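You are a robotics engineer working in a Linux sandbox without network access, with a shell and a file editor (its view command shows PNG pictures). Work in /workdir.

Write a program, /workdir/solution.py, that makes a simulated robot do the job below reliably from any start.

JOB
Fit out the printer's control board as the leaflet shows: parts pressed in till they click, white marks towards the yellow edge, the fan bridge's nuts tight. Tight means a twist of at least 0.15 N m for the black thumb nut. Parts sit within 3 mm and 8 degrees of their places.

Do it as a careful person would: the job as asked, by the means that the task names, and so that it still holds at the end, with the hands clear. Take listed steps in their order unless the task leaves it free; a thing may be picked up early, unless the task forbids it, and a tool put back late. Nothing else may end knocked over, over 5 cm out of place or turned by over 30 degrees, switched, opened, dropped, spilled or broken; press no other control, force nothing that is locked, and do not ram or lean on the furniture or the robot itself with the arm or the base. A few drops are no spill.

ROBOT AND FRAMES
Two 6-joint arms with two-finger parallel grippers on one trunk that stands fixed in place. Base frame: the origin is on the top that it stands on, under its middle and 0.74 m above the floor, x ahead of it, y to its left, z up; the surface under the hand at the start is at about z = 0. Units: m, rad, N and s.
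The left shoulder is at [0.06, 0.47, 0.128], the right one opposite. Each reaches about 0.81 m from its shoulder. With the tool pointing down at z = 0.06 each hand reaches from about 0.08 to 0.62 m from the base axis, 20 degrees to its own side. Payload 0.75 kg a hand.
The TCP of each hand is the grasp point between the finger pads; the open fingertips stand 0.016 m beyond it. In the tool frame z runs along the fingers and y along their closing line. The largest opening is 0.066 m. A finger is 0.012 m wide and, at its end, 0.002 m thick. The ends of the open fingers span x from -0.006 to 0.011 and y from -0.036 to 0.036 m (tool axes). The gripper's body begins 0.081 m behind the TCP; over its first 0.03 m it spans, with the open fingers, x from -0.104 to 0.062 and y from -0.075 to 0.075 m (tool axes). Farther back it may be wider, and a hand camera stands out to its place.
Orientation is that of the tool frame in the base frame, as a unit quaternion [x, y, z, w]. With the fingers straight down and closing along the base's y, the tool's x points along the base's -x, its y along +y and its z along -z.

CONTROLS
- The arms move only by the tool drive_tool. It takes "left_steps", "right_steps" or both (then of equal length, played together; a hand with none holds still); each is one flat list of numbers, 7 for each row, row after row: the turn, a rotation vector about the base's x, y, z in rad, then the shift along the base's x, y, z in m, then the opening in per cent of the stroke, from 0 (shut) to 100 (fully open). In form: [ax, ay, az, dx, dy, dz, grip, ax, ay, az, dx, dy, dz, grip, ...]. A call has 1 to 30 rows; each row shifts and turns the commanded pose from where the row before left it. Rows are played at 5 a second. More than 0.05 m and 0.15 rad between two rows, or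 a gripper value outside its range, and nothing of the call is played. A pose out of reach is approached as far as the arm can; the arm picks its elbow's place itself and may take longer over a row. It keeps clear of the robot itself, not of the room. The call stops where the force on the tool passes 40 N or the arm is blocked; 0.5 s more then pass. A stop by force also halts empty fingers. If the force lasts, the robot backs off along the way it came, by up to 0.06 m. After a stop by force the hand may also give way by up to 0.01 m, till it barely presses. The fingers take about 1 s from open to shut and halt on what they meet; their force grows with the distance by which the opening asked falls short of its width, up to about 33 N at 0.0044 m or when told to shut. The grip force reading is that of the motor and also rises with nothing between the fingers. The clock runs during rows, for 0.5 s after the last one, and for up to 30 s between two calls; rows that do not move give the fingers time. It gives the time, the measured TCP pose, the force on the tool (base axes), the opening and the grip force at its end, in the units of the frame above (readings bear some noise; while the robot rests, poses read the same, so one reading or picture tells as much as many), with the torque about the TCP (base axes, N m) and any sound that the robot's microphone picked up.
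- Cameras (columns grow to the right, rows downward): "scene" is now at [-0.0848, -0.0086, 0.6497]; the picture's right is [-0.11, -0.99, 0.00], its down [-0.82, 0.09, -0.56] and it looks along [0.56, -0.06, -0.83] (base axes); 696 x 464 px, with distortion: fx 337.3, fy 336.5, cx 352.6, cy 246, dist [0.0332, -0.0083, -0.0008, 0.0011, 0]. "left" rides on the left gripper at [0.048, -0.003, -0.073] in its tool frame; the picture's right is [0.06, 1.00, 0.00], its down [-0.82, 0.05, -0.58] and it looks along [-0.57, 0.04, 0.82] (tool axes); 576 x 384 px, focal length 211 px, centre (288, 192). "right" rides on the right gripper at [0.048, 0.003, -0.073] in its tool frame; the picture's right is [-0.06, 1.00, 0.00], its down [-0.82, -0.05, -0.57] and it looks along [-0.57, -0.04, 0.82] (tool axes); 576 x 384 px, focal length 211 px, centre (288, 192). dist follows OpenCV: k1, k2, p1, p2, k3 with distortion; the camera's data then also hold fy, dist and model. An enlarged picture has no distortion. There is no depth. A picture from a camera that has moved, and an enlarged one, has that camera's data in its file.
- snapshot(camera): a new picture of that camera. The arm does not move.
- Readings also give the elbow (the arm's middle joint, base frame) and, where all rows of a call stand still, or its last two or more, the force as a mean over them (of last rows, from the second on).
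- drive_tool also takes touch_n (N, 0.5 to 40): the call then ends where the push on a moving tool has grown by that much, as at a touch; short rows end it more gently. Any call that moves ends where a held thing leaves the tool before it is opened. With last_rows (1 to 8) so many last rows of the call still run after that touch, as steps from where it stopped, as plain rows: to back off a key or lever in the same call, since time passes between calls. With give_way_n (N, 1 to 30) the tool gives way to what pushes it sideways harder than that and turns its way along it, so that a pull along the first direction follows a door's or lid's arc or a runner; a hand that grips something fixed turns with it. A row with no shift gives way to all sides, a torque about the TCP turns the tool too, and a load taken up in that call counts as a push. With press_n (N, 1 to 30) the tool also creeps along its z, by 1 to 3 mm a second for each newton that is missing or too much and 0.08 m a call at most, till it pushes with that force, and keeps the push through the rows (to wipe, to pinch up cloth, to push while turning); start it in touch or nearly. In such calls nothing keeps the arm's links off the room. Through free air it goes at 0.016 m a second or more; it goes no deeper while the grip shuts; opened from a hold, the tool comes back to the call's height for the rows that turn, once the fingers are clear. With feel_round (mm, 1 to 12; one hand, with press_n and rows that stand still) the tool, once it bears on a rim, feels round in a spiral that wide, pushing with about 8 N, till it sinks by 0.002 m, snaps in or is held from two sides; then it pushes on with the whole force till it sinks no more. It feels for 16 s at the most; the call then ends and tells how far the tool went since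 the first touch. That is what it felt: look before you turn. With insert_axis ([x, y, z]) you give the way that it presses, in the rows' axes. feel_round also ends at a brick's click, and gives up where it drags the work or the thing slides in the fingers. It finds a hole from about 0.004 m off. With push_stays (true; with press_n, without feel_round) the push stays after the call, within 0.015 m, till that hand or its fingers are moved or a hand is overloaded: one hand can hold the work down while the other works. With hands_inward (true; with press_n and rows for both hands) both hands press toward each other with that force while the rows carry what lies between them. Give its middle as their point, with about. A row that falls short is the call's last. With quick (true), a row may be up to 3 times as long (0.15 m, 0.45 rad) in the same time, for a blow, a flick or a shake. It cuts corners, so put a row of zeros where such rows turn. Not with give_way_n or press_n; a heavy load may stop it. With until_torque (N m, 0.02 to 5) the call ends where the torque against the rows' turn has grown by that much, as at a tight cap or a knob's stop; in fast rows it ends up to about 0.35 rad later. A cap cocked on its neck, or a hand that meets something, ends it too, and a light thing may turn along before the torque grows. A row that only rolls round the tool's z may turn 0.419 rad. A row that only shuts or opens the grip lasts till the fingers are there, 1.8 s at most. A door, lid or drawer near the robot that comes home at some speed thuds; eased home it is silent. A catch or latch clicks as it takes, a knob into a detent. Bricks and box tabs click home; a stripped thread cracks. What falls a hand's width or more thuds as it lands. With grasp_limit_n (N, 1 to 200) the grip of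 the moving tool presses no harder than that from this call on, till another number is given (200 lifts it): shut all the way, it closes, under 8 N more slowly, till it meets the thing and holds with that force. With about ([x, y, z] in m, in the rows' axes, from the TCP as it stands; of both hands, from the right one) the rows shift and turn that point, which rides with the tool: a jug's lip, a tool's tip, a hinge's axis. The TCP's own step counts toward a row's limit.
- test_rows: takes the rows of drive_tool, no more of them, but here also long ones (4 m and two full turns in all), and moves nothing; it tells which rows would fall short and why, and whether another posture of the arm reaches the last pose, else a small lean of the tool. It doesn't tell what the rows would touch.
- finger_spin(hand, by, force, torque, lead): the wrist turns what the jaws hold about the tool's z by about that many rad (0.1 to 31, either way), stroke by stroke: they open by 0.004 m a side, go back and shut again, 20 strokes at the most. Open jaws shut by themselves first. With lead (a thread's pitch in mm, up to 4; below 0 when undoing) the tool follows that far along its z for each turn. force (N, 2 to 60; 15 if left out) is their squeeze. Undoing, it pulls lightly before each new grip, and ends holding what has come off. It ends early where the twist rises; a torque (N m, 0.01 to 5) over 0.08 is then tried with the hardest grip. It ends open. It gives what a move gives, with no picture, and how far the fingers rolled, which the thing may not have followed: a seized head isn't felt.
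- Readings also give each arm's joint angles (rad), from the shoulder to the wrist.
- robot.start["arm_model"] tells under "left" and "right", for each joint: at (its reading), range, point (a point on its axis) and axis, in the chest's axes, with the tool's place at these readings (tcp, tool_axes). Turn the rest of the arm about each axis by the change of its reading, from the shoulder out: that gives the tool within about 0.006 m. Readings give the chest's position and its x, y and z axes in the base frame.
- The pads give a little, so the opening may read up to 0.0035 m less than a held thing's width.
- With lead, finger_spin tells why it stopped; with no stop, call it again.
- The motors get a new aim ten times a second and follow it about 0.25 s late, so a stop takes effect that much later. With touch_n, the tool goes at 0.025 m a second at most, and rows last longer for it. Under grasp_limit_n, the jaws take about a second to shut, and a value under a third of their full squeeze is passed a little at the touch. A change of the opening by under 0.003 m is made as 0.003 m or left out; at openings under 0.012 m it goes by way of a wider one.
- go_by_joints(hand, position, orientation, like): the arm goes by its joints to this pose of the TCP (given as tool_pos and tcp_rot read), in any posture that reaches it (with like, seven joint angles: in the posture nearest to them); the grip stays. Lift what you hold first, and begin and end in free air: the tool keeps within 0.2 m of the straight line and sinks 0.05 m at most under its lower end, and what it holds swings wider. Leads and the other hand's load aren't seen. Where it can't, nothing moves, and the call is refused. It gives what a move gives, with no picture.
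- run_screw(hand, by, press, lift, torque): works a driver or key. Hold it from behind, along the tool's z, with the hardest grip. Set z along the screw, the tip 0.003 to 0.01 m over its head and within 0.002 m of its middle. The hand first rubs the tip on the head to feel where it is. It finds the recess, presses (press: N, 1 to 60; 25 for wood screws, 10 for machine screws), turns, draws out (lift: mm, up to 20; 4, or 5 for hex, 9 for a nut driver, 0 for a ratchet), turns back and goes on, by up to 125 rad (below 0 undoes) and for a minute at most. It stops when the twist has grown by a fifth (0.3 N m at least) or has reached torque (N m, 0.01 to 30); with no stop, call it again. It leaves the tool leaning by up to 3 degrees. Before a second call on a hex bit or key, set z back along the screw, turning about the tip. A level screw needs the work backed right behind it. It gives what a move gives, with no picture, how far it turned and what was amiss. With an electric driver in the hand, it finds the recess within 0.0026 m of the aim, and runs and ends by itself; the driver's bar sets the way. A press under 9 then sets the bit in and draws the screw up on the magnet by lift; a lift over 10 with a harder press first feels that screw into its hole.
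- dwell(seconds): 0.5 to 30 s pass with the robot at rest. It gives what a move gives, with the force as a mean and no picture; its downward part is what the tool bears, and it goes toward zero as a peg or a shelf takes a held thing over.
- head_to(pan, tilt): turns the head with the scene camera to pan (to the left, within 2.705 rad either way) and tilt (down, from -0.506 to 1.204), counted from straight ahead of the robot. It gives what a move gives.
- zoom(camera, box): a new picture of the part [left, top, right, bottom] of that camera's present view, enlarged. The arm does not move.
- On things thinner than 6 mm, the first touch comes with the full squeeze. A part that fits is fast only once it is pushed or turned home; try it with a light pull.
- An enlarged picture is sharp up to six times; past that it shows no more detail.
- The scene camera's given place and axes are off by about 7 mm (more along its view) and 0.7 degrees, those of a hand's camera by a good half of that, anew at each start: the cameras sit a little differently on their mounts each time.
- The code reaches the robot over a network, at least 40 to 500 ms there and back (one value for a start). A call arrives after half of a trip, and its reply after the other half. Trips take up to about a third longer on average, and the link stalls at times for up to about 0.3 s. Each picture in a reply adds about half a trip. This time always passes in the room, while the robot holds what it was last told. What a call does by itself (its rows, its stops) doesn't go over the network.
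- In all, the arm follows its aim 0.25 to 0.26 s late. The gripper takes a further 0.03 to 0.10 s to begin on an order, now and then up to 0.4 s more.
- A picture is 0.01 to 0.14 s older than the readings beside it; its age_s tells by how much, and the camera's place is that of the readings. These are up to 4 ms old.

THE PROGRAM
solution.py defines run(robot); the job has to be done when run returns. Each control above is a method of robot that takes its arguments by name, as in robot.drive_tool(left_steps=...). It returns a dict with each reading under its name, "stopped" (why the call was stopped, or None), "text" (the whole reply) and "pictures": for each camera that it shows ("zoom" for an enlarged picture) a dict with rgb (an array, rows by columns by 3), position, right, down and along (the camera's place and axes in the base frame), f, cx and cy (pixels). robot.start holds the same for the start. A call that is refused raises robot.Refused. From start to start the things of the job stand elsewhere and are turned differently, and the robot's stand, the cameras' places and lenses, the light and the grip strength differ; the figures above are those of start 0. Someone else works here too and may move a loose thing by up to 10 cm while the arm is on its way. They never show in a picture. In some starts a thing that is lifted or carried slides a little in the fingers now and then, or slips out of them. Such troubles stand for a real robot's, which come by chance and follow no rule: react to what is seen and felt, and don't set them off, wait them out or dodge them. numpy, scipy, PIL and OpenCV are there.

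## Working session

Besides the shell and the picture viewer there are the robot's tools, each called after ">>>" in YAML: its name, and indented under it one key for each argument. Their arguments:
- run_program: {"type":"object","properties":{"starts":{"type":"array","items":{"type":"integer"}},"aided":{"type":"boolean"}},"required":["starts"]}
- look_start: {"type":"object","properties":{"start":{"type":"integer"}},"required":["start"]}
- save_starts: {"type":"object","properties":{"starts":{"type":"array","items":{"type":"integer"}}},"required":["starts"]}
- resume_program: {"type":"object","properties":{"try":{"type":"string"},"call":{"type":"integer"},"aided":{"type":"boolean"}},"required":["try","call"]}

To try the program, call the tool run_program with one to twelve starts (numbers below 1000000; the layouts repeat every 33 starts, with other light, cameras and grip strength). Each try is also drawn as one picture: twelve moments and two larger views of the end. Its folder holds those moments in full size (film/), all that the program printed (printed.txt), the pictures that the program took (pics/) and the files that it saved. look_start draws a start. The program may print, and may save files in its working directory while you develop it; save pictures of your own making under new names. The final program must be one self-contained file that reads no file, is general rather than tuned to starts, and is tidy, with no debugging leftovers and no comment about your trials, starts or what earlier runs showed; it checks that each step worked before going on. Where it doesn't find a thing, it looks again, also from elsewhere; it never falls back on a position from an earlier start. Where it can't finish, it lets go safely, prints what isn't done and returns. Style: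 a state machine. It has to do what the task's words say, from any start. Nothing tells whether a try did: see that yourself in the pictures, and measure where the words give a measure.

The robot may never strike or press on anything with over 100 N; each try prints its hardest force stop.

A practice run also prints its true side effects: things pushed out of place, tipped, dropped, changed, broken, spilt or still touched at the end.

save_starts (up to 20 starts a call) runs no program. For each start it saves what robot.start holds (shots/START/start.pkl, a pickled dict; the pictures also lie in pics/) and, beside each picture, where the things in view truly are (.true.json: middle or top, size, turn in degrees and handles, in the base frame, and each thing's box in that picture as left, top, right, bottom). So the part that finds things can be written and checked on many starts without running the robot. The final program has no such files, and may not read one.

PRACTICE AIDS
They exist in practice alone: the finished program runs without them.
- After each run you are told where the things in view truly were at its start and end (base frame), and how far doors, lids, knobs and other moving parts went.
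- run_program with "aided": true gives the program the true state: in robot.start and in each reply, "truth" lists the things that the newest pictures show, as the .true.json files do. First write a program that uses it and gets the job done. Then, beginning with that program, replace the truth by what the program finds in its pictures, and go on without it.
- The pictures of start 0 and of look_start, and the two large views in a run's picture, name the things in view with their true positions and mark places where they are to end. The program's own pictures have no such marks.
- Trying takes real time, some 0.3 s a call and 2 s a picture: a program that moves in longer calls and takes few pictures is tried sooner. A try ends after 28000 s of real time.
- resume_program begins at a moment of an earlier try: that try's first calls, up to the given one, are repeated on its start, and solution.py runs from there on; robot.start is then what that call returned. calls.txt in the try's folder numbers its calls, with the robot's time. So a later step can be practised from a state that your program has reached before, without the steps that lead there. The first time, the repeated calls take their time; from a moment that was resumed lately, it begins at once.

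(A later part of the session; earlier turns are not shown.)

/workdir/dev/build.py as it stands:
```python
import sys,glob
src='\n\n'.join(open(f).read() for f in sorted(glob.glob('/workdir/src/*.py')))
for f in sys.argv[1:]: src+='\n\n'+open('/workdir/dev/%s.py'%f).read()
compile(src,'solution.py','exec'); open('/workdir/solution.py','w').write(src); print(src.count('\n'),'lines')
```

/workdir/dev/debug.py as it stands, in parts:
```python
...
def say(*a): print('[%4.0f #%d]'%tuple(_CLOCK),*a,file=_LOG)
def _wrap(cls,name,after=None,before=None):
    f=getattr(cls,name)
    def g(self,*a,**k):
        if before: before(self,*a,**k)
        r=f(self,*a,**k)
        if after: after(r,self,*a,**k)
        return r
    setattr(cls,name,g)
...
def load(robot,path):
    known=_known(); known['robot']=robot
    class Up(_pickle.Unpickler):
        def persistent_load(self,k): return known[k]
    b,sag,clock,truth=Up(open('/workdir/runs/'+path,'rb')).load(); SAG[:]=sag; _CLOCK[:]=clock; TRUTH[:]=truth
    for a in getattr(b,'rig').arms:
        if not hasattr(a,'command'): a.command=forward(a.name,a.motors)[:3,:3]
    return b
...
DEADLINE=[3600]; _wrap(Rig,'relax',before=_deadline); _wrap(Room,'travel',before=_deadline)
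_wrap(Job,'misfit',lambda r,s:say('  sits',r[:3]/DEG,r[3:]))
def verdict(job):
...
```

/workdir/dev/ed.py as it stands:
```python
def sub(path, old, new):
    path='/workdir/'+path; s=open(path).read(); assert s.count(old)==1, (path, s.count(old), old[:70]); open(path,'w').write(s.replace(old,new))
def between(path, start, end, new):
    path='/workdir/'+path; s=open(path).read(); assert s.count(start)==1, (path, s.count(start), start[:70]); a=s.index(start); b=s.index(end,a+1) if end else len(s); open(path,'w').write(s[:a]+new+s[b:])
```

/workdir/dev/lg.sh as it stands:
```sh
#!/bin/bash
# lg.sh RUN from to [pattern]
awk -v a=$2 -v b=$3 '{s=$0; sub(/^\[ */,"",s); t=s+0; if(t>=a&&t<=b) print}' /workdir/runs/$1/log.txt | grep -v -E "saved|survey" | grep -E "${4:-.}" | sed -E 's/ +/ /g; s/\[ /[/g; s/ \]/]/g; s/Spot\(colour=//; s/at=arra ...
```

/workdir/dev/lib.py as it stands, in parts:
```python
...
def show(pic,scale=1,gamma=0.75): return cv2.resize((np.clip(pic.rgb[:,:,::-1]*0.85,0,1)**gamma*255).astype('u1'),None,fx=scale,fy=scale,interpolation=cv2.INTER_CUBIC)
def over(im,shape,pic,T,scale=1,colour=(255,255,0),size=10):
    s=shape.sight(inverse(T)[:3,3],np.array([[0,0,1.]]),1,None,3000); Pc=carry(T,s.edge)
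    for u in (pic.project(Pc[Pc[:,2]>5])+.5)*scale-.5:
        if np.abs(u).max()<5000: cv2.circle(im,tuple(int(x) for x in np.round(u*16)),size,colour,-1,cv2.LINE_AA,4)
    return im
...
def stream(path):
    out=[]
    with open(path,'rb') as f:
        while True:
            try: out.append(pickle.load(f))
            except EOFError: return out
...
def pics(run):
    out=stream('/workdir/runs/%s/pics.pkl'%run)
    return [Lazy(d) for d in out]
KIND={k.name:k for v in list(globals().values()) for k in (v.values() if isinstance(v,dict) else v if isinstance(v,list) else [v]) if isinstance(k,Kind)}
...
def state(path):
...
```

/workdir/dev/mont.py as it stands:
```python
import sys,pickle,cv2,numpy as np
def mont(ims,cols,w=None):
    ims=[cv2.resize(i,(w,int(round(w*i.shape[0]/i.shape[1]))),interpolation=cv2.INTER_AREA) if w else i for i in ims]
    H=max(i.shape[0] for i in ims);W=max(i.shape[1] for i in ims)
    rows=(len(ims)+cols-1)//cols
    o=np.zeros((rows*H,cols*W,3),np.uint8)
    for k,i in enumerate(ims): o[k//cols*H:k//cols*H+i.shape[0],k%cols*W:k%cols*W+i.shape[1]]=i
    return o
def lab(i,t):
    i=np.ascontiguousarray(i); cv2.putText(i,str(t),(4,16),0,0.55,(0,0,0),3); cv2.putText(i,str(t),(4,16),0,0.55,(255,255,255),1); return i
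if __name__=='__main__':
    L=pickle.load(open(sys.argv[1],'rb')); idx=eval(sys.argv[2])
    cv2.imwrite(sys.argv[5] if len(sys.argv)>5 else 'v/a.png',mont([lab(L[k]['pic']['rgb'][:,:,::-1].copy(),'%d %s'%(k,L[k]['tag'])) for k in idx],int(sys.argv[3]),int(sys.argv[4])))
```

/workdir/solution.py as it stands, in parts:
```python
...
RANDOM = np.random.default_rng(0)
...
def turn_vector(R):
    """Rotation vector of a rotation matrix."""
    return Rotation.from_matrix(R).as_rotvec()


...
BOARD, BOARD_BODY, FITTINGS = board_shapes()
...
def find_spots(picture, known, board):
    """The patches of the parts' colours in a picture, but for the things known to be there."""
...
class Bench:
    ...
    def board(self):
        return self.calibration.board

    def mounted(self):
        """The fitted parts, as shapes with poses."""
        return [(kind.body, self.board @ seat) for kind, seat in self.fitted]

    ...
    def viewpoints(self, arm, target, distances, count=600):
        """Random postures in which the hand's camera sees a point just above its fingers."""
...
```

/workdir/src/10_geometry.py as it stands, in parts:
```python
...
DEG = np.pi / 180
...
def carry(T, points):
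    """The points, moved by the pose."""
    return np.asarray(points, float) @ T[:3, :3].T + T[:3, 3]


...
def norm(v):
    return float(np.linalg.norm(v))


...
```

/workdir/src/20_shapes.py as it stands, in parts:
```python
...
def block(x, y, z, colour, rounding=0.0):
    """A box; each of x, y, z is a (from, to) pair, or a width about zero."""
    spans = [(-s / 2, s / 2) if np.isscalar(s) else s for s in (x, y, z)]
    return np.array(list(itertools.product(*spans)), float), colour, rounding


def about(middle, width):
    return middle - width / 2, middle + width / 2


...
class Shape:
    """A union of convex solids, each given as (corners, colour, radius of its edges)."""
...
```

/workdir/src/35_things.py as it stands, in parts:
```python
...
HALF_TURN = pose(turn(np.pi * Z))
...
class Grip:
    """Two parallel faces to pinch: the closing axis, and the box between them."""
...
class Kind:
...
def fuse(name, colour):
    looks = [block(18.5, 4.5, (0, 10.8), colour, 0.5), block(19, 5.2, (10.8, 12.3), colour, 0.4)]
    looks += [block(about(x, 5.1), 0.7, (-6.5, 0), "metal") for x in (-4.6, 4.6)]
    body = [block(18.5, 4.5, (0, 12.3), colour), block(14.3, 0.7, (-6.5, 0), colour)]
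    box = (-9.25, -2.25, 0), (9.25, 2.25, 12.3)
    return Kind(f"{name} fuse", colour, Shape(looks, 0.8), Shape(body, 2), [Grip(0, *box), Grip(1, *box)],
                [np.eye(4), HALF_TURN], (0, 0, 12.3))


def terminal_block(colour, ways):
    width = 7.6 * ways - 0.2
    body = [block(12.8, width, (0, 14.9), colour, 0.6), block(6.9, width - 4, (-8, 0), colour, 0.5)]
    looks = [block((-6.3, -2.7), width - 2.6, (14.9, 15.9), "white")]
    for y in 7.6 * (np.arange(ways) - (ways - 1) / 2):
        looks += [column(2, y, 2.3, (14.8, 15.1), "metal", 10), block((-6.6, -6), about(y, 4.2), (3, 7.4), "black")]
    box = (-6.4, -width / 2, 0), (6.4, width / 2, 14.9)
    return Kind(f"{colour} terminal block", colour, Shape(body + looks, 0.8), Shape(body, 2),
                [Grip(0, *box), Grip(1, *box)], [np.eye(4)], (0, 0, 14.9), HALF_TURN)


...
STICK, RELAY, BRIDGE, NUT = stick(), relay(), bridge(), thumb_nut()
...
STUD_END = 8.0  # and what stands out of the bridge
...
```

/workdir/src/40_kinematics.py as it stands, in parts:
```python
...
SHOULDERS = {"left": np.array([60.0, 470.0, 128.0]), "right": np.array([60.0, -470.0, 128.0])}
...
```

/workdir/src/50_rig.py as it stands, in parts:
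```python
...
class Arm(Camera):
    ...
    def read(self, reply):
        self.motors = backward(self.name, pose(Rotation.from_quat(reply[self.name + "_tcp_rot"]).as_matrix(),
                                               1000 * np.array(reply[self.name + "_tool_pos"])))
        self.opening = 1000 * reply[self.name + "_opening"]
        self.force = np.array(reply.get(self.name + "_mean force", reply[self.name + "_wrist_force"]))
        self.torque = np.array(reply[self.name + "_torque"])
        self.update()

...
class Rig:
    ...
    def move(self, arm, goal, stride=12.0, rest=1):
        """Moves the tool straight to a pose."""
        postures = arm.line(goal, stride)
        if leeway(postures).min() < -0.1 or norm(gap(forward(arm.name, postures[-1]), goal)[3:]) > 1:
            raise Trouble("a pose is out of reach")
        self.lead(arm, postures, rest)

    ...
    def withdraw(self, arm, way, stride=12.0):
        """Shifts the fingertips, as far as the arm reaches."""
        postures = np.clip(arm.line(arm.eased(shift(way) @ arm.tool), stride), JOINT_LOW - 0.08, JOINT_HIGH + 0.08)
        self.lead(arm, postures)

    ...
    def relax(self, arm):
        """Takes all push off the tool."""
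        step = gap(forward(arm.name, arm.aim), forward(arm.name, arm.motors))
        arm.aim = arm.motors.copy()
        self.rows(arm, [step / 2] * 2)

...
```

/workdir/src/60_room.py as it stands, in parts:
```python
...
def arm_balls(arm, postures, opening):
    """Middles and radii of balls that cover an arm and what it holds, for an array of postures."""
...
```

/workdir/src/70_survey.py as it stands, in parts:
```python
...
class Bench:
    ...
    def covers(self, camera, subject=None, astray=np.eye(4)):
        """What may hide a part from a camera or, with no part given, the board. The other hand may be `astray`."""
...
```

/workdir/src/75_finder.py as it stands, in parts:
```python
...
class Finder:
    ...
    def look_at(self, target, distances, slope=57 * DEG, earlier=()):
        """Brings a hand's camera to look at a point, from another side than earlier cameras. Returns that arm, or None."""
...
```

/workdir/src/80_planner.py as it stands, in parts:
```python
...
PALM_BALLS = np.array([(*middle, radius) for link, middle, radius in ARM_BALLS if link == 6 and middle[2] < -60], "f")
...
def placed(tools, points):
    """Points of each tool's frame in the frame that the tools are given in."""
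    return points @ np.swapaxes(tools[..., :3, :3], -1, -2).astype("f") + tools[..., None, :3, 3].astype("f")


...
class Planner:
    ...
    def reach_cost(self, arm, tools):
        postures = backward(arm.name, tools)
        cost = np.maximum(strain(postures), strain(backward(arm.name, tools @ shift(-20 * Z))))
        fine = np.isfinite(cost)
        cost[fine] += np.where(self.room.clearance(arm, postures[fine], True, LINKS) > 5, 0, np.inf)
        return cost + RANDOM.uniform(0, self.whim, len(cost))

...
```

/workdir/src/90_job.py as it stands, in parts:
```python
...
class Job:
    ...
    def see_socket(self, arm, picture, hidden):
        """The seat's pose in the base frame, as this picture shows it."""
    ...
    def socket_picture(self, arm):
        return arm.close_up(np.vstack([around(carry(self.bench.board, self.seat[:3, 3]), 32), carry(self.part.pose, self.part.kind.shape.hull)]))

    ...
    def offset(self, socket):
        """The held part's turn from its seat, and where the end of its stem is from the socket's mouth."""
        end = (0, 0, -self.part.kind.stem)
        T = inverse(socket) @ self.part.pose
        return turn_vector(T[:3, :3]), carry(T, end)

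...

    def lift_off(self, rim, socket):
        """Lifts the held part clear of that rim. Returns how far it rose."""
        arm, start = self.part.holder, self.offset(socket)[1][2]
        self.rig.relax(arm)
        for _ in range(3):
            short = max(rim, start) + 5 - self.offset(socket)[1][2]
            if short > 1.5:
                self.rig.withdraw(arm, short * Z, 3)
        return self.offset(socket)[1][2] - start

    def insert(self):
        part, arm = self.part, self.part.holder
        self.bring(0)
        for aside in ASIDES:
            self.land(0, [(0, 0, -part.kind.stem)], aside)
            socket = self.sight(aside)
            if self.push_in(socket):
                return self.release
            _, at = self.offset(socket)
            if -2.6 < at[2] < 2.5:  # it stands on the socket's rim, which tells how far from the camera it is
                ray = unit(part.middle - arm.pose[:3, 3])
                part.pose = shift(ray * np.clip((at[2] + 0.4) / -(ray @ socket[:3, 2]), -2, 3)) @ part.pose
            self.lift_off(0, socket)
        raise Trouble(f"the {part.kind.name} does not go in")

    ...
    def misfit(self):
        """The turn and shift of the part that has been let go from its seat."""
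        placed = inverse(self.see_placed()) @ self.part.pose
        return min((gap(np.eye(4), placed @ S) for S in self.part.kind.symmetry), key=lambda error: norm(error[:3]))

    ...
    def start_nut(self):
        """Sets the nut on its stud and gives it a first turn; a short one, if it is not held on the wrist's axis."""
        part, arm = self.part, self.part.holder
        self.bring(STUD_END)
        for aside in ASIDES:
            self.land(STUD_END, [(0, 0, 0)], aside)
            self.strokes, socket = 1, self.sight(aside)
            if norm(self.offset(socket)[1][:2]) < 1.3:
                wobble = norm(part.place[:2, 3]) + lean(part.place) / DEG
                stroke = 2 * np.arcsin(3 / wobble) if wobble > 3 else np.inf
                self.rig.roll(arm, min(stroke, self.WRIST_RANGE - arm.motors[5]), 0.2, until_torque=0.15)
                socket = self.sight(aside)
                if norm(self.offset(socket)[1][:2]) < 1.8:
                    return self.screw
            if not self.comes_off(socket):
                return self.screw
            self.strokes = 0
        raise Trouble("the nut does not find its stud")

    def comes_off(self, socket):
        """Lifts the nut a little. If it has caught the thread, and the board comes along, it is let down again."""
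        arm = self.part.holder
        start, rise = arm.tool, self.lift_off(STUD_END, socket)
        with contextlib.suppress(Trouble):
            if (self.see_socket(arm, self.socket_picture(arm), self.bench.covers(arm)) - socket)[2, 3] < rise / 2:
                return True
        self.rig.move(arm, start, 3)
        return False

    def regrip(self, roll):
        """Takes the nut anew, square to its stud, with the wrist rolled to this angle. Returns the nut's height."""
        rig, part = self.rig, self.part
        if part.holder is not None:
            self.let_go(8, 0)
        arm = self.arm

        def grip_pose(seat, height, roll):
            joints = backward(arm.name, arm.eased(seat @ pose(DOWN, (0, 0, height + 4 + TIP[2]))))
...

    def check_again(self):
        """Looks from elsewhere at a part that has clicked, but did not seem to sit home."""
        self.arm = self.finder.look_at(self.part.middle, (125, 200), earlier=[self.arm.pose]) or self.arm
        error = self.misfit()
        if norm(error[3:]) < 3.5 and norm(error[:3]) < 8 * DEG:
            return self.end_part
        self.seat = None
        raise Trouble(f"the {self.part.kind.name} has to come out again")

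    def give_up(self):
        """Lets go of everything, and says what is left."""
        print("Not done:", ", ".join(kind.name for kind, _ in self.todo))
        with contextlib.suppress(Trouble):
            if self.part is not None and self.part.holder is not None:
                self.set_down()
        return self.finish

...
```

```bash
cd /workdir; W=210 dev/lg.sh 036_start39 1235 1253 | grep -v "stops so far: 1$"; echo; W=210 dev/lg.sh 036_start36 1315 1360; echo; W=210 dev/lg.sh 036_start37 985 1005;  echo; W=250 dev/lg.sh 036_start39 285 300; echo; grep -h -o "([^()]*would meet[^;]*" runs/036_start*/log.txt | sed -E 's/row [0-9]+//' | sort | uniq -c; grep -c "would meet" runs/036_start*/log.txt
```

```text
[1235 #817] push 14 F [2.02 4.66 16.56] turn [0.16 0.27 0.02] end [-0.43 0.28 -3.61] open 14.9
[1236 #818] push 18 F [3.04 4.87 20.56] turn [-0.09 0.5 0.08] end [-0.47 0.04 -7.77] open 14.9
[1236 #818] STATE release relay cpu 46
[1238 #820] grip right 21.1 -> 20.8
[1240 #821] STATE check relay cpu 46
[1240 #822] watch right relay OK e 0.73 c 0.99 seen 153 sure 0 turned 0.2 side 0.1 depth 0.1 (raw +0.0 0.0deg) sd 0.9
[1240 #822] placed e 0.66 [-0.02 0.5 0.2] [-0.46 -0.03 -7.95] board [339.42 0.2]
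[1240 #822] sits [-0.02 0.5 0.2] [-0.38 -0.03 0.35]
[1242 #823] STATE begin_part red fuse cpu 46
[1242 #823] STATE find red fuse cpu 46
[1242 #823] STATE pick red fuse cpu 46
[1242 #823] first grasp right z [0. -0.97 0.26] y [-1. 0. 0.] tip [0. -2.16 6.73] w 18.5 c 0.26 lean 16 slant 0
[1250 #826] watch right red fuse OK e 0.94 c 0.98 seen 87 sure 0 turned 0.8 side 2.3 depth 1.4 (raw -0.1 0.2deg) sd 1.0
[1250 #826] afloat 4.1 -> 2.0
[1252 #827] settled True [-0.17 -0.12 0.19 -0.57 0.67 0.14]

[1324 #775] watch right blue fuse OK e 0.83 c 0.99 seen 107 sure 0 turned 0.5 side 1.5 depth 0.0 (raw -0.3 0.1deg) sd 1.1
[1324 #775] afloat 4.5 -> 4.5
[1326 #776] settled True [-0.08 0.09 0. 0.22 0.2 0.64]
[1330 #779] settled True [0.44 -0.36 0.32 0.15 0.2 0.46]
[1332 #780] grip right 0.0 -> 0.0
[1333 #781] grip right 30.5 -> 29.9
[1335 #782] TROUBLE the blue fuse was missed
[1335 #782] STATE recover blue fuse cpu 48
[1337 #784] STATE find blue fuse cpu 48
[1339 #786] look around [198.38 -222.91 10.]
[1339 #786] examine 'blue', ([197.48, -218.1 , 10.]), area=194.0)
[1342 #789] locate blue fuse e 0.86 c 1.00 seen 107 score 427 [198.07 -219.6 15.22] tilt 90
[1342 #789] STATE pick blue fuse cpu 49
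[1342 #789] first grasp right z [0. 1. 0.] y [1. 0. 0.] tip [0. 1.95 6.15] w 18.5 c 0.13 lean 0 slant 0
[1347 #792] watch right blue fuse OK e 0.85 c 1.00 seen 107 sure 0 turned 0.3 side 1.0 depth -0.2 (raw -0.2 0.1deg) sd 1.1
[1347 #792] afloat 4.4 -> 4.4
[1350 #794] settled False [0.18 -0.06 -0.09 -0.21 -1.75 0.87]
[1355 #798] settled True [-0.19 0.14 0.36 0.53 0.68 -0.72]
[1357 #799] grip right 0.0 -> 0.0
[1358 #800] grip right 30.5 -> 29.9
[1360 #801] TROUBLE the blue fuse was missed
[1360 #801] STATE recover blue fuse cpu 49

[985 #633] STATE begin_part yellow fuse cpu 34
[985 #633] STATE find yellow fuse cpu 34
[985 #633] STATE pick yellow fuse cpu 34
[985 #633] first grasp right z [0. -1. 0.] y [-1. 0. 0.] tip [0. -1.95 6.15] w 18.5 c 0.11 lean 0 slant 0
[996 #637] watch right yellow fuse OK e 0.83 c 1.00 seen 106 sure 0 turned 0.6 side 1.6 depth 0.7 (raw -0.1 0.4deg) sd 1.1
[996 #637] afloat 4.3 -> 4.3
[997 #638] settled True [0.1 0.15 -0.11 0.08 0.02 0.71]
[1001 #642] settled False [0.32 -0. -0.2 0.9 -0.75 -0.18]
[1002 #643] grip right 0.0 -> 0.0
[1004 #644] grip right 30.5 -> 30.1
[1005 #645] TROUBLE the yellow fuse was missed
[1005 #645] STATE recover yellow fuse cpu 34

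[286 #169] settled True [0.13 -0.19 0.19 -0.35 -0.47 -0.28]
[288 #171] push 4 F [-1.33 -0.17 4.51] turn [-0.46 -0.47 0.28] end [0.14 -0.61 -1.03] open 12.7
[288 #172] watch right blue driver OK e 0.71 c 0.97 seen 215 sure 152 turned 0.6 side 0.1 depth 0.0 (raw +0.1 0.7deg) sd 0.8
[288 #172] sight e 0.75 seen 473 board off [-0.13 -0.24 0.] [0.21 0.2 0.17] => turn [0.07 -0.6 0.33] end [0.22 -0.26 -0.96]
[290 #173] push 9 F [-0.51 2.25 9.44] turn [-0.66 -0.89 0.65] end [-0.28 -0.7 -2.92] open 12.7
[291 #174] push 14 F [5.91 12.05 17.14] turn [-1.24 -1.12 0.5] end [0. -2.91 -6.56] open 12.7
[294 #177] watch right blue driver OK e 0.36 c 0.95 seen 212 sure 152 turned 0.3 side 1.6 depth -0.1 (raw +0.1 0.1deg) sd 1.1
[294 #177] sight e 0.70 seen 432 board off [-0.26 -1.15 -0.29] [-0.4 -0.4 2.61] => turn [-1.89 -0.09 0.85] end [-0.18 -1.7 -4.94]
[300 #184] reply drive_tool stopped in row 1 (right hand): the arm was blocked; the commanded pose is now the measured one stops so far: 1 | stopped in row 1 (right hand): the arm was blocked; the commanded pose is now the measured one
[300 #184] TROUBLE stopped in row 1 (right hand): the arm was blocked; the commanded pose is now the measured one
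[300 #184] STATE recover blue driver cpu 13

      4 (: the arm would meet the robot's body
runs/036_start33/log.txt:0
runs/036_start34/log.txt:0
runs/036_start35/log.txt:0
runs/036_start36/log.txt:0
runs/036_start37/log.txt:0
runs/036_start38/log.txt:0
runs/036_start39/log.txt:4
runs/036_start40/log.txt:0
```

```bash
cd /workdir; cat > /tmp/t.py <<'E'
exec(open('/workdir/dev/lib.py').read())
ims=[]
for run,N in (('036_start36',(775,792,808,811)),('036_start37',(637,)),('036_start39',(826,))):
    for d in pics(run):
        if d['n'] in N and 'T' in d and 'fuse' in d['kind']:
            K=KIND[d['kind']]; T=d['camera']@d['T']; print(run,d['n'],d['kind'],carry(T,K.shape.middle),'dist %.0f'%norm(d['T'][:3,3]))
            ims.append(lab(over(show(d['P'],1),K.shape,d['P'],d['T'],1,size=8),'#%d'%d['n']))
cv2.imwrite('/workdir/v/a.png',mont(ims[:4],2,576))
E
python3 /tmp/t.py; grep -h "TRUE.*fuse" runs/036_start36/log.txt; ls runs/036_start36 | head -40 | tr '\n' ' '; for r in 33 34 35 36 37 38 39 40; do echo -n "$r: "; grep -B1 afloat runs/036_start$r/log.txt | grep -v "^--" | paste - - | sed -E 's/.*watch (l|r)[a-z]* ([a-z]*) ?([a-z]*).*afloat (\S*).*/\1\2\3 \4/; s/driver/D/; s/terminal/B/; s/fuse/F/' | tr '\n' ';'; echo; done
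```

```text
036_start36 775 blue fuse [ 198.38 -222.91   15.7 ] dist 117
036_start36 792 blue fuse [ 197.48 -218.92   15.69] dist 116
036_start36 808 blue fuse [ 198.   -220.12   15.61] dist 160
036_start36 811 blue fuse [ 197.81 -218.82   15.94] dist 116
036_start37 637 yellow fuse [ 205.62 -300.85   15.83] dist 117
036_start39 826 red fuse [ 233.9  -387.95    7.61] dist 115
[2372 #1391] TRUE red fuse [132.4 -89.2 -28. ] yaw -86 tilt 3
[2372 #1391] TRUE blue fuse [132.5 -67.  -28. ] yaw 93 tilt 1
[2372 #1391] TRUE yellow fuse [132.6 -44.8 -29. ] yaw 90 tilt 1
calls.pkl calls.txt film film.png log.txt pics pics.pkl printed.txt solution.py state_0.pkl state_1.pkl state_10.pkl state_11.pkl state_12.pkl state_13.pkl state_14.pkl state_15.pkl state_16.pkl state_17.pkl state_18.pkl state_19.pkl state_2.pkl state_3.pkl state_4.pkl state_5.pkl state_6.pkl state_7.pkl state_8.pkl state_9.pkl state_insert0.pkl state_insert1.pkl state_insert10.pkl state_insert11.pkl state_insert12.pkl state_insert13.pkl state_insert14.pkl state_insert15.pkl state_insert16.pkl state_insert2.pkl state_insert3.pkl 33: lblueD -0.2;lblueD 1.1;lgoldD 0.2;lgoldD 1.1;lredD 0.5;lprocessor 0.4;
34: lblueD 2.9;lblueD 2.7;lgoldD 1.2;lgoldD 1.6;rredD -0.3;lprocessor 1.5;lwirelessmodule 1.3;rstick 1.6;lrelay -0.6;lrelay 0.9;rredF 2.6;rblueF 3.3;ryellowF 3.9;rgreenB 0.8;rgreenB -2.5;rorangeB -0.1;rorangeB 0.1;lfanbridge 2.3;rthumbnut 1.4;lthumbnut 1.3;
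35: lblueD 0.1;lblueD 0.2;lgoldD 0.3;lgoldD 1.0;rgoldD 1.6;lredD 0.8;lprocessor 0.7;lwirelessmodule 0.7;rstick 2.1;lrelay -0.0;lrelay -1.6;rredF 3.8;rblueF 3.7;ryellowF 4.9;rgreenB 3.8;rgreenB 0.2;rorangeB 1.6;rorangeB 1.0;lfanbridge 1.3;rthumbnut -2.3;rthumbnut 1.1;
36: lblueD 4.1;lblueD 2.9;lgoldD 1.2;lgoldD 1.4;lredD 3.2;lprocessor 1.7;lwirelessmodule 1.0;rstick 0.9;lrelay 0.5;lrelay -3.5;rredF 4.1;rblueF 4.5;rblueF 4.4;rblueF 4.7;ryellowF 3.4;rgreenB 1.2;rgreenB -1.7;rorangeB 2.1;rorangeB 1.5;lfanbridge 1.5;rthumbnut 1.4;rthumbnut 1.1;lthumbnut -0.1;
37: lblueD 1.2;lblueD 1.1;lgoldD 0.3;lgoldD -1.1;lredD 2.0;lprocessor 0.2;lwirelessmodule 0.4;rstick 1.0;lrelay -0.2;lrelay -0.1;rredF 3.7;rblueF 3.9;ryellowF 4.3;ryellowF 4.3;rgreenB -1.1;rgreenB 1.9;rgreenB 57.6;rgreenB 69.0;
38: lblueD 0.5;lblueD 1.0;rblueD 54.5;lgoldD 1.2;lgoldD 0.8;lgoldD 0.3;lgoldD 1.0;lredD 1.7;lprocessor 1.1;lwirelessmodule 0.8;lstick -0.0;lrelay 0.1;lrelay 0.4;rredF 2.4;rblueF 3.5;ryellowF 3.0;rgreenB -0.0;rgreenB 0.4;rorangeB 0.5;rorangeB 0.1;lfanbridge 1.5;rthumbnut 0.4;rthumbnut 0.6;lthumbnut 1.0;
39: lblueD 1.6;lblueD 0.9;lblueD -0.2;lgoldD 1.6;lgoldD 1.6;lredD 1.1;lprocessor 1.6;lwirelessmodule 1.0;rstick 2.3;lrelay -0.5;lrelay -0.9;rredF 4.1;rredF 4.0;rblueF 3.7;
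40: lblueD 0.1;lblueD -0.8;lgoldD 0.1;lgoldD 0.6;lredD 0.3;lprocessor -0.2;lwirelessmodule -0.7;rstick 0.8;lrelay -2.4;lrelay -1.0;rredF 3.0;rblueF 2.6;ryellowF 2.1;rgreenB 0.7;rgreenB -0.6;rorangeB -0.2;rorangeB 0.2;lfanbridge -0.1;rthumbnut 0.1;rthumbnut 0.2;lthumbnut 0.3;
```

View /workdir/v/a.png

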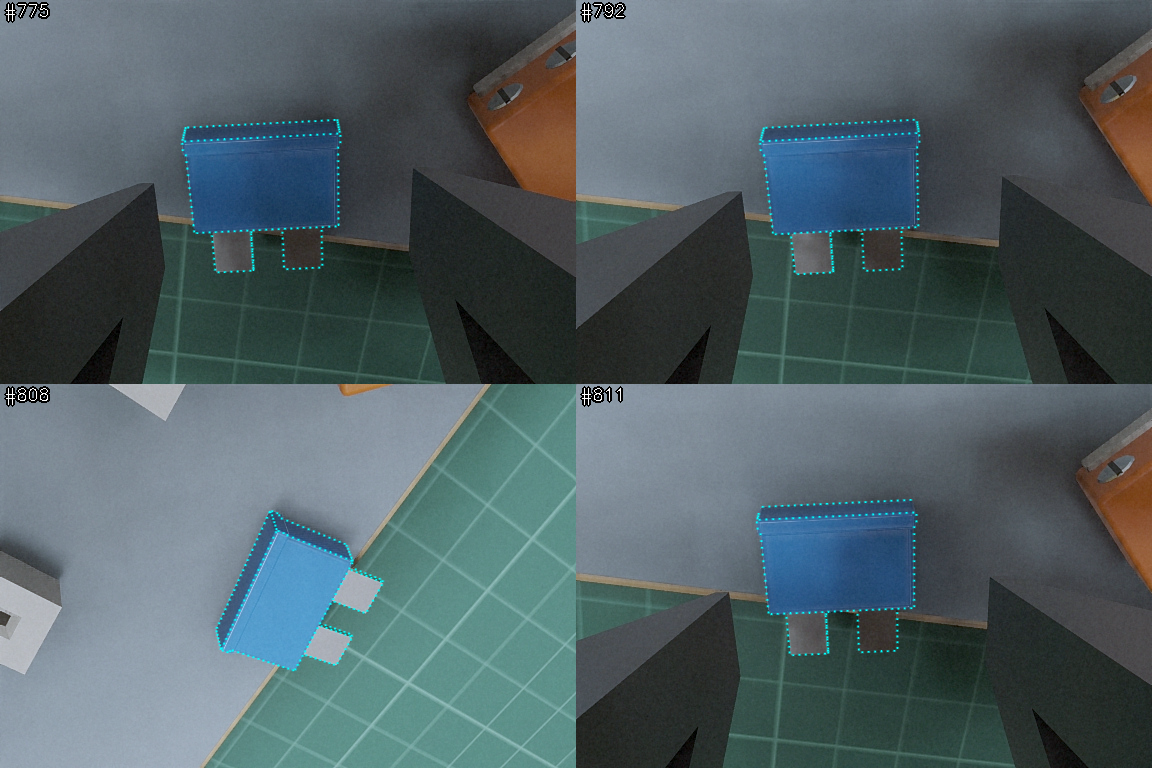

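```bash
cd /workdir; f=$(ls shots/*/pics/*scene.true.json | head -1); python3 - <<E
import json
T=json.load(open('$f')); T=T.get('things',T) if isinstance(T,dict) else T
for t in T: print(t['name'],t.get('size'),t['centre'],t.get('tilt'))
E
for k in fuse relay stick "green term" "orange term" driver processor wireless; do echo -n "$k: "; grep -h -A8 "STATE inspect.*$k" runs/036_start*/log.txt | grep -o "held.*" | sed -E 's/.* y \[(.*)\] tip.* w (\S+).*/\1 \2/' | awk '{a=($1*$1>0.5)?"x":($2*$2>0.5)?"y":"z"; print a $4}' | sort | uniq -c | sort -rn | head -6 | tr -s ' \n' ' '; echo; done
```

```text
fan bridge [0.216, 0.046, 0.015] [0.385, 0.245, 0.016] 0
blue driver module [0.016, 0.022, 0.023] [0.255, 0.2, 0.016] 96
blue driver module [0.016, 0.022, 0.023] [0.261, 0.388, 0.012] 180
gold driver module [0.016, 0.022, 0.023] [0.259, 0.14, 0.016] 96
gold driver module [0.016, 0.022, 0.023] [0.334, 0.378, 0.012] 125
red driver module [0.016, 0.022, 0.023] [0.333, 0.262, 0.016] 96
processor module [0.044, 0.021, 0.013] [0.265, 0.274, 0.015] 0
wireless module [0.026, 0.021, 0.013] [0.446, 0.289, 0.009] 74
plug-in relay [0.022, 0.016, 0.032] [0.082, 0.29, 0.008] 90
plug-in relay [0.022, 0.016, 0.032] [0.082, 0.13, 0.008] 90
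red fuse [0.005, 0.019, 0.019] [0.152, -0.218, 0.011] 90
blue fuse [0.005, 0.019, 0.019] [0.232, -0.191, 0.011] 90
yellow fuse [0.005, 0.019, 0.019] [0.285, -0.245, 0.011] 90
green terminal block [0.015, 0.013, 0.023] [0.316, -0.367, 0.015] 90
green terminal block [0.015, 0.013, 0.023] [0.155, -0.313, 0.015] 90
orange terminal block [0.023, 0.013, 0.023] [0.091, -0.132, 0.007] 90
fuse:  8 x19.0 6 y5.1 6 y5.0 6 x18.9 5 y4.9 4 x19.1 
relay:  12 x16.0 6 y22.1 4 y22.0 4 y21.9 4 x16.1 3 x16.2 
stick:  11 x17.0 7 y8.0 1 y8.2 1 y7.8 1 x17.2 1 x17.1 
green term:  12 y15.2 6 y15.3 5 x13.1 2 zthe 1 y15.4 1 x13.4 
orange term:  7 y23.0 5 x13.1 4 y22.8 4 x12.9 2 x13.0 
driver:  15 y13.1 14 y13.0 12 y12.9 10 x21.5 10 x14.1 9 x21.4 
processor:  6 y43.7 2 y43.8 
wireless:  3 y25.8 2 y26.0 1 x20.6 1 x20.5 
```

```bash
cd /workdir; python3 - <<'E'
exec(open('dev/ed.py').read())
T='src/35_things.py'; J='src/90_job.py'
between(T,'''    looks = [block(18.5, 4.5''','''def terminal_block''','''    looks = [block(18.9, 4.6, (0, 11.05), colour, 0.5), block(19.4, 5.3, (11.05, 12.55), colour, 0.4)]
    looks += [block(about(x, 5.2), 0.7, (-6.65, 0), "metal") for x in (-4.7, 4.7)]
    body = [block(19, 5, (0, 12.55), colour), block(14.6, 0.7, (-6.65, 0), colour)]
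    box = (-9.5, -2.5, 0), (9.5, 2.5, 12.55)
    return Kind(f"{name} fuse", colour, Shape(looks, 0.8), Shape(body, 2), [Grip(0, *box), Grip(1, *box)],
                [np.eye(4), HALF_TURN], (0, 0, 12.55))


''')
between(J,'''    def lift_off(self, rim, socket):''','''    def insert(self):''','''    def lift_off(self, rim, socket):
        """Lifts the held part clear of that rim, if it comes free; if it holds on to the board, it is let down again."""
        rig, arm = self.rig, self.part.holder
        rig.relax(arm)
        start, heights = arm.tool, [self.offset(socket)[1][2]]
        for pull in (5, 6, 7, 8, 9):
            rig.withdraw(arm, pull * Z, 3)
            heights.append(self.offset(socket)[1][2])
            if (heights[-2] < rim - 2 or self.part.kind is NUT) and self.has_risen(socket):
                break
            if heights[-1] > max(rim, heights[0]) + 3.5:
                return True
        rig.move(arm, start, 3)
        return False

    def has_risen(self, socket):
        """Whether the board is no longer to be seen as low as it was."""
        arm = self.part.holder
        try:
            return (self.see_socket(arm, self.socket_picture(arm), self.bench.covers(arm)) - socket)[2, 3] > 2.2
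        except Trouble:
            return True

''')
sub(J,'''            self.lift_off(0, socket)
''','''            if not self.lift_off(0, socket):
                return self.release
''')
sub(J,'''            if not self.comes_off(socket):''','''            if not self.lift_off(STUD_END, socket):''')
between(J,'''    def comes_off(self''','''    def regrip''','')
between(J,'''    def check_again(self):''','''    def give_up''','''    def check_again(self):
        """Looks from elsewhere at a part that has clicked, but did not seem to sit home."""
        views = [self.arm.pose]
        for _ in range(3):
            self.arm = self.finder.look_at(self.part.middle, (125, 200), earlier=views) or self.arm
            views.append(self.arm.pose)
            with contextlib.suppress(Trouble):
                error = self.misfit()
                if norm(error[3:]) < 3.5 and norm(error[:3]) < 8 * DEG:
                    return self.end_part
        print(f"Not sure: the {self.part.kind.name} has clicked, but was not seen to sit right")
        return self.end_part

''')
E
cat > /tmp/t.py <<'E'
exec(open('/workdir/dev/lib.py').read())
C=stream('runs/036_start39/calls.pkl')
for c in C:
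    if c['n'] in (827,828,831): a=c['arms']['right']; print(c['n'],a['motors'],a['tool'][:3,3],a['tool'][:3,2],a['tool'][:3,0])
job=state('036_start39/state_10.pkl'); arm=job.rig.arms[1]; m,r=arm_balls(arm,a['motors'] if 0 else [c for c in C if c['n']==831][0]['arms']['right']['motors'],27)
print(np.c_[m-SHOULDERS['right']*(1,1,0),r,np.linalg.norm((m-SHOULDERS['right'])[:,:2],axis=1)-r].round())
E
python3 /tmp/t.py; grep -n "BASES\|def leeway\|JOINT_LOW" src/40*.py
```

```text
827 [ 0.15 -0.34  2.68  0.3   0.79  1.45] [ 233.93 -396.35   32.17] [ 0.02  0.26 -0.96] [0.06 0.96 0.27]
828 [ 0.16 -0.31  2.69  0.33  0.74  1.43] [ 233.45 -393.65   22.71] [ 0.02  0.27 -0.96] [0.06 0.96 0.27]
831 [ 0.16 -0.31  2.69  0.33  0.74  1.44] [ 232.41 -393.51   22.59] [ 0.01  0.27 -0.96] [0.06 0.96 0.27]
[[-30.  -5. 223.  55. -25.]
 [-60. -10. 319.  55.   6.]
 [-34.  -5. 432.  52. -18.]
 [ 14.   2. 381.  52. -38.]
 [ 61.  10. 330.  52.  10.]
 [102.  16. 286.  42.  61.]
 [135.  22. 250.  42.  95.]
 [169.  27. 213.  42. 129.]
 [170.  38. 165.  45. 129.]
 [170.  74.  21.  24. 161.]
 [170.  64.  58.  38. 144.]
 [167. 104. 108.  22. 175.]
 [172.   1. 126.  36. 136.]
 [174. -35. 118.  36. 142.]
 [118.  48. 107.  33.  94.]
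 [170.  51. 108.  33. 144.]
 [222.  54. 109.  33. 195.]
 [151.  74.  15.  15. 153.]
 [150.  64.  60.  32. 131.]
 [190.  76.  16.  15. 189.]
 [189.  66.  61.  32. 169.]]
9:JOINT_LOW = np.array([-2.6, -1.6, 0.25, -2.9, 0.3, -2.9])
58:def leeway(joints):
60:    return np.minimum(joints - JOINT_LOW, JOINT_HIGH - joints).min(-1)
```

```bash
cd /workdir; sed -n 5,12p src/40*.py; python3 - <<'E'
exec(open('/workdir/dev/lib.py').read())
for r in range(33,41):
    C=stream('runs/036_start%d/calls.pkl'%r); Q=np.array([[*a['motors'],norm(a['tool'][:2,3]-SHOULDERS[n][:2]),a['tool'][2,3]] for c in C for n,a in c['arms'].items()]); k=Q[:,2].argmax(); low=Q[Q[:,7]<60]; print(r,Q[k],'| low',low[low[:,2].argmax()])
E
```

```text
SHOULDERS = {"left": np.array([60.0, 470.0, 128.0]), "right": np.array([60.0, -470.0, 128.0])}
UPPER_ARM, UPPER_BEND, FOREARM, WRIST_TO_TCP = 305.85, 0.196, 300.0, 199.7
LONGEST_SPAN = 598.5  # from the shoulder to the wrist, for working
# Joints: waist, shoulder, elbow, forearm roll, wrist pitch, wrist roll. The wrist never passes straight.
JOINT_LOW = np.array([-2.6, -1.6, 0.25, -2.9, 0.3, -2.9])
JOINT_HIGH = np.array([2.6, 1.15, 2.95, 2.9, 2.1, 2.9])
JOINT_AXES = (2, 1, 1, 2, 1, 2)
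DOWN = np.diag([-1.0, 1.0, -1.0])
33 [  2.04   0.17   2.68  -1.79   1.78  -0.75 300.12 171.93] | low [ -0.31  -0.19   2.52  -0.08   0.84  -1.5  221.08  24.31]
34 [  1.92  -0.14   2.72  -1.86   1.26  -2.4  313.87 164.43] | low [ -1.34  -0.36   2.69   0.02   0.78  -0.7  166.99  23.89]
35 [ -0.82  -0.16   2.7   -1.95   0.86  -2.46 333.78 110.47] | low [ -0.55  -0.22   2.54   0.02   0.87  -0.44 203.07  29.75]
36 [ -0.52  -0.16   2.77  -1.7    1.03  -2.16 296.26 107.07] | low [  0.04  -0.24   2.65   0.2    0.95   0.43 140.62  18.19]
37 [ -0.86  -0.31   2.64   0.03   0.78   2.38 183.64  22.38] | low [ -0.86  -0.31   2.64   0.03   0.78   2.38 183.64  22.38]
38 [ -0.02  -0.36   2.69  -0.01   0.85   0.05 166.93  23.58] | low [ -0.02  -0.36   2.69  -0.01   0.85   0.05 166.93  23.58]
39 [  0.16  -0.3    2.7    0.32   0.74   1.44 188.01  21.57] | low [  0.16  -0.3    2.7    0.32   0.74   1.44 188.01  21.57]
40 [ -0.14  -0.28   2.67  -0.37   0.82  -0.75 191.63  21.34] | low [ -0.14  -0.28   2.67  -0.37   0.82  -0.75 191.63  21.34]
```

```bash
cd /workdir; python3 - <<'E'
exec(open('dev/ed.py').read())
sub('src/80_planner.py','''        return cost + RANDOM.uniform(0, self.whim, len(cost))''','''        from_base = np.linalg.norm(placed(tools, PALM_BALLS[None, :, :3])[..., :2] - SHOULDERS[arm.name][:2], axis=-1) - PALM_BALLS[:, 3]
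        return cost + np.maximum(0, 108 - from_base.min(-1)) / 10 + RANDOM.uniform(0, self.whim, len(cost))''')
sub('dev/debug.py','''_wrap(Job,'misfit',''','''_wrap(Job,'lift_off',lambda r,s,rim,S:say('  lifted',r,s.offset(S)[1]))
_wrap(Job,'has_risen',lambda r,s,S:say('  risen',r,'e %.2f'%_LAST[0].edges))
_wrap(Job,'land',lambda r,s,*a:say('  landed'))
_wrap(Bench,'follow_board',lambda r,s:say('  board now',s.board[:3,3],turn_vector(s.board[:3,:3])/DEG))
_wrap(Job,'misfit',''')
E
python3 -m pyflakes --version 2>&1 | head -1; python3 dev/build.py debug && python3 -c "
import ast,builtins,sys
src=open('/workdir/solution.py').read(); t=ast.parse(src)
defined={n.id for n in ast.walk(t) if isinstance(n,ast.Name) and isinstance(n.ctx,ast.Store)}|{n.name for n in ast.walk(t) if isinstance(n,(ast.FunctionDef,ast.ClassDef,ast.ExceptHandler))}|{a.arg for n in ast.walk(t) if isinstance(n,ast.arguments) for a in n.args+n.kwonlyargs+[x for x in (n.vararg,n.kwarg) if x]}|{(a.asname or a.name).split('.')[0] for n in ast.walk(t) if isinstance(n,(ast.Import,ast.ImportFrom)) for a in n.names}
print({n.id for n in ast.walk(t) if isinstance(n,ast.Name)}-defined-set(dir(builtins)))"
timeout 500 python3 dev/plantest.py 1 open 3 | tail -5 | cut -c1-200; python3 - <<'E'
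exec(open('/workdir/dev/lib.py').read())
job=state('036_start33/state_6.pkl'); b=job.bench
for d in pics('036_start33'):
    if d['tag']=='around' and d['n'] in (375,407,454,456,381): print(d['n'],[(s.colour,s.at[:2].round(),s.area) for s in find_spots(d['P'],[(FITTINGS,b.board)]+b.mounted(),b.board) if s.colour in('purple','teal','blue','red')])
print(len(b.viewpoints(b.rig.arms[0],carry(b.board,(0,120,-50)),(125,220),2500)),len(b.viewpoints(b.rig.arms[0],carry(b.board,10*Z),(170,420))))
E
```

```text
python3.13: No module named pyflakes
3061 lines
set()
Counter({' > fit': 2, ' > > fit': 1}) stops [ 0 15  4  1  1] cpu [0.   0.03 0.14]
375 [('blue', array([532., 130.]), 42.0), ('red', array([689., 110.]), 24.0), ('red', array([698., 134.]), 18.0), ('red', array([533., 140.]), 19.0), ('teal', array([556., 128.]), 25.0)]
381 [('blue', array([557., 108.]), 39.0), ('purple', array([457., 294.]), 46.0), ('red', array([ 152., -217.]), 277.0), ('red', array([560., 116.]), 32.0), ('teal', array([ 184., -398.]), 807.0), ('teal', array([ 194., -330.]), 226.0)]
407 [('blue', array([595., 550.]), 116.0), ('purple', array([455., 288.]), 58.0)]
454 [('purple', array([462., 290.]), 26.0)]
456 [('teal', array([512., 690.]), 514.0), ('teal', array([496., 728.]), 18.0)]
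66 141
```

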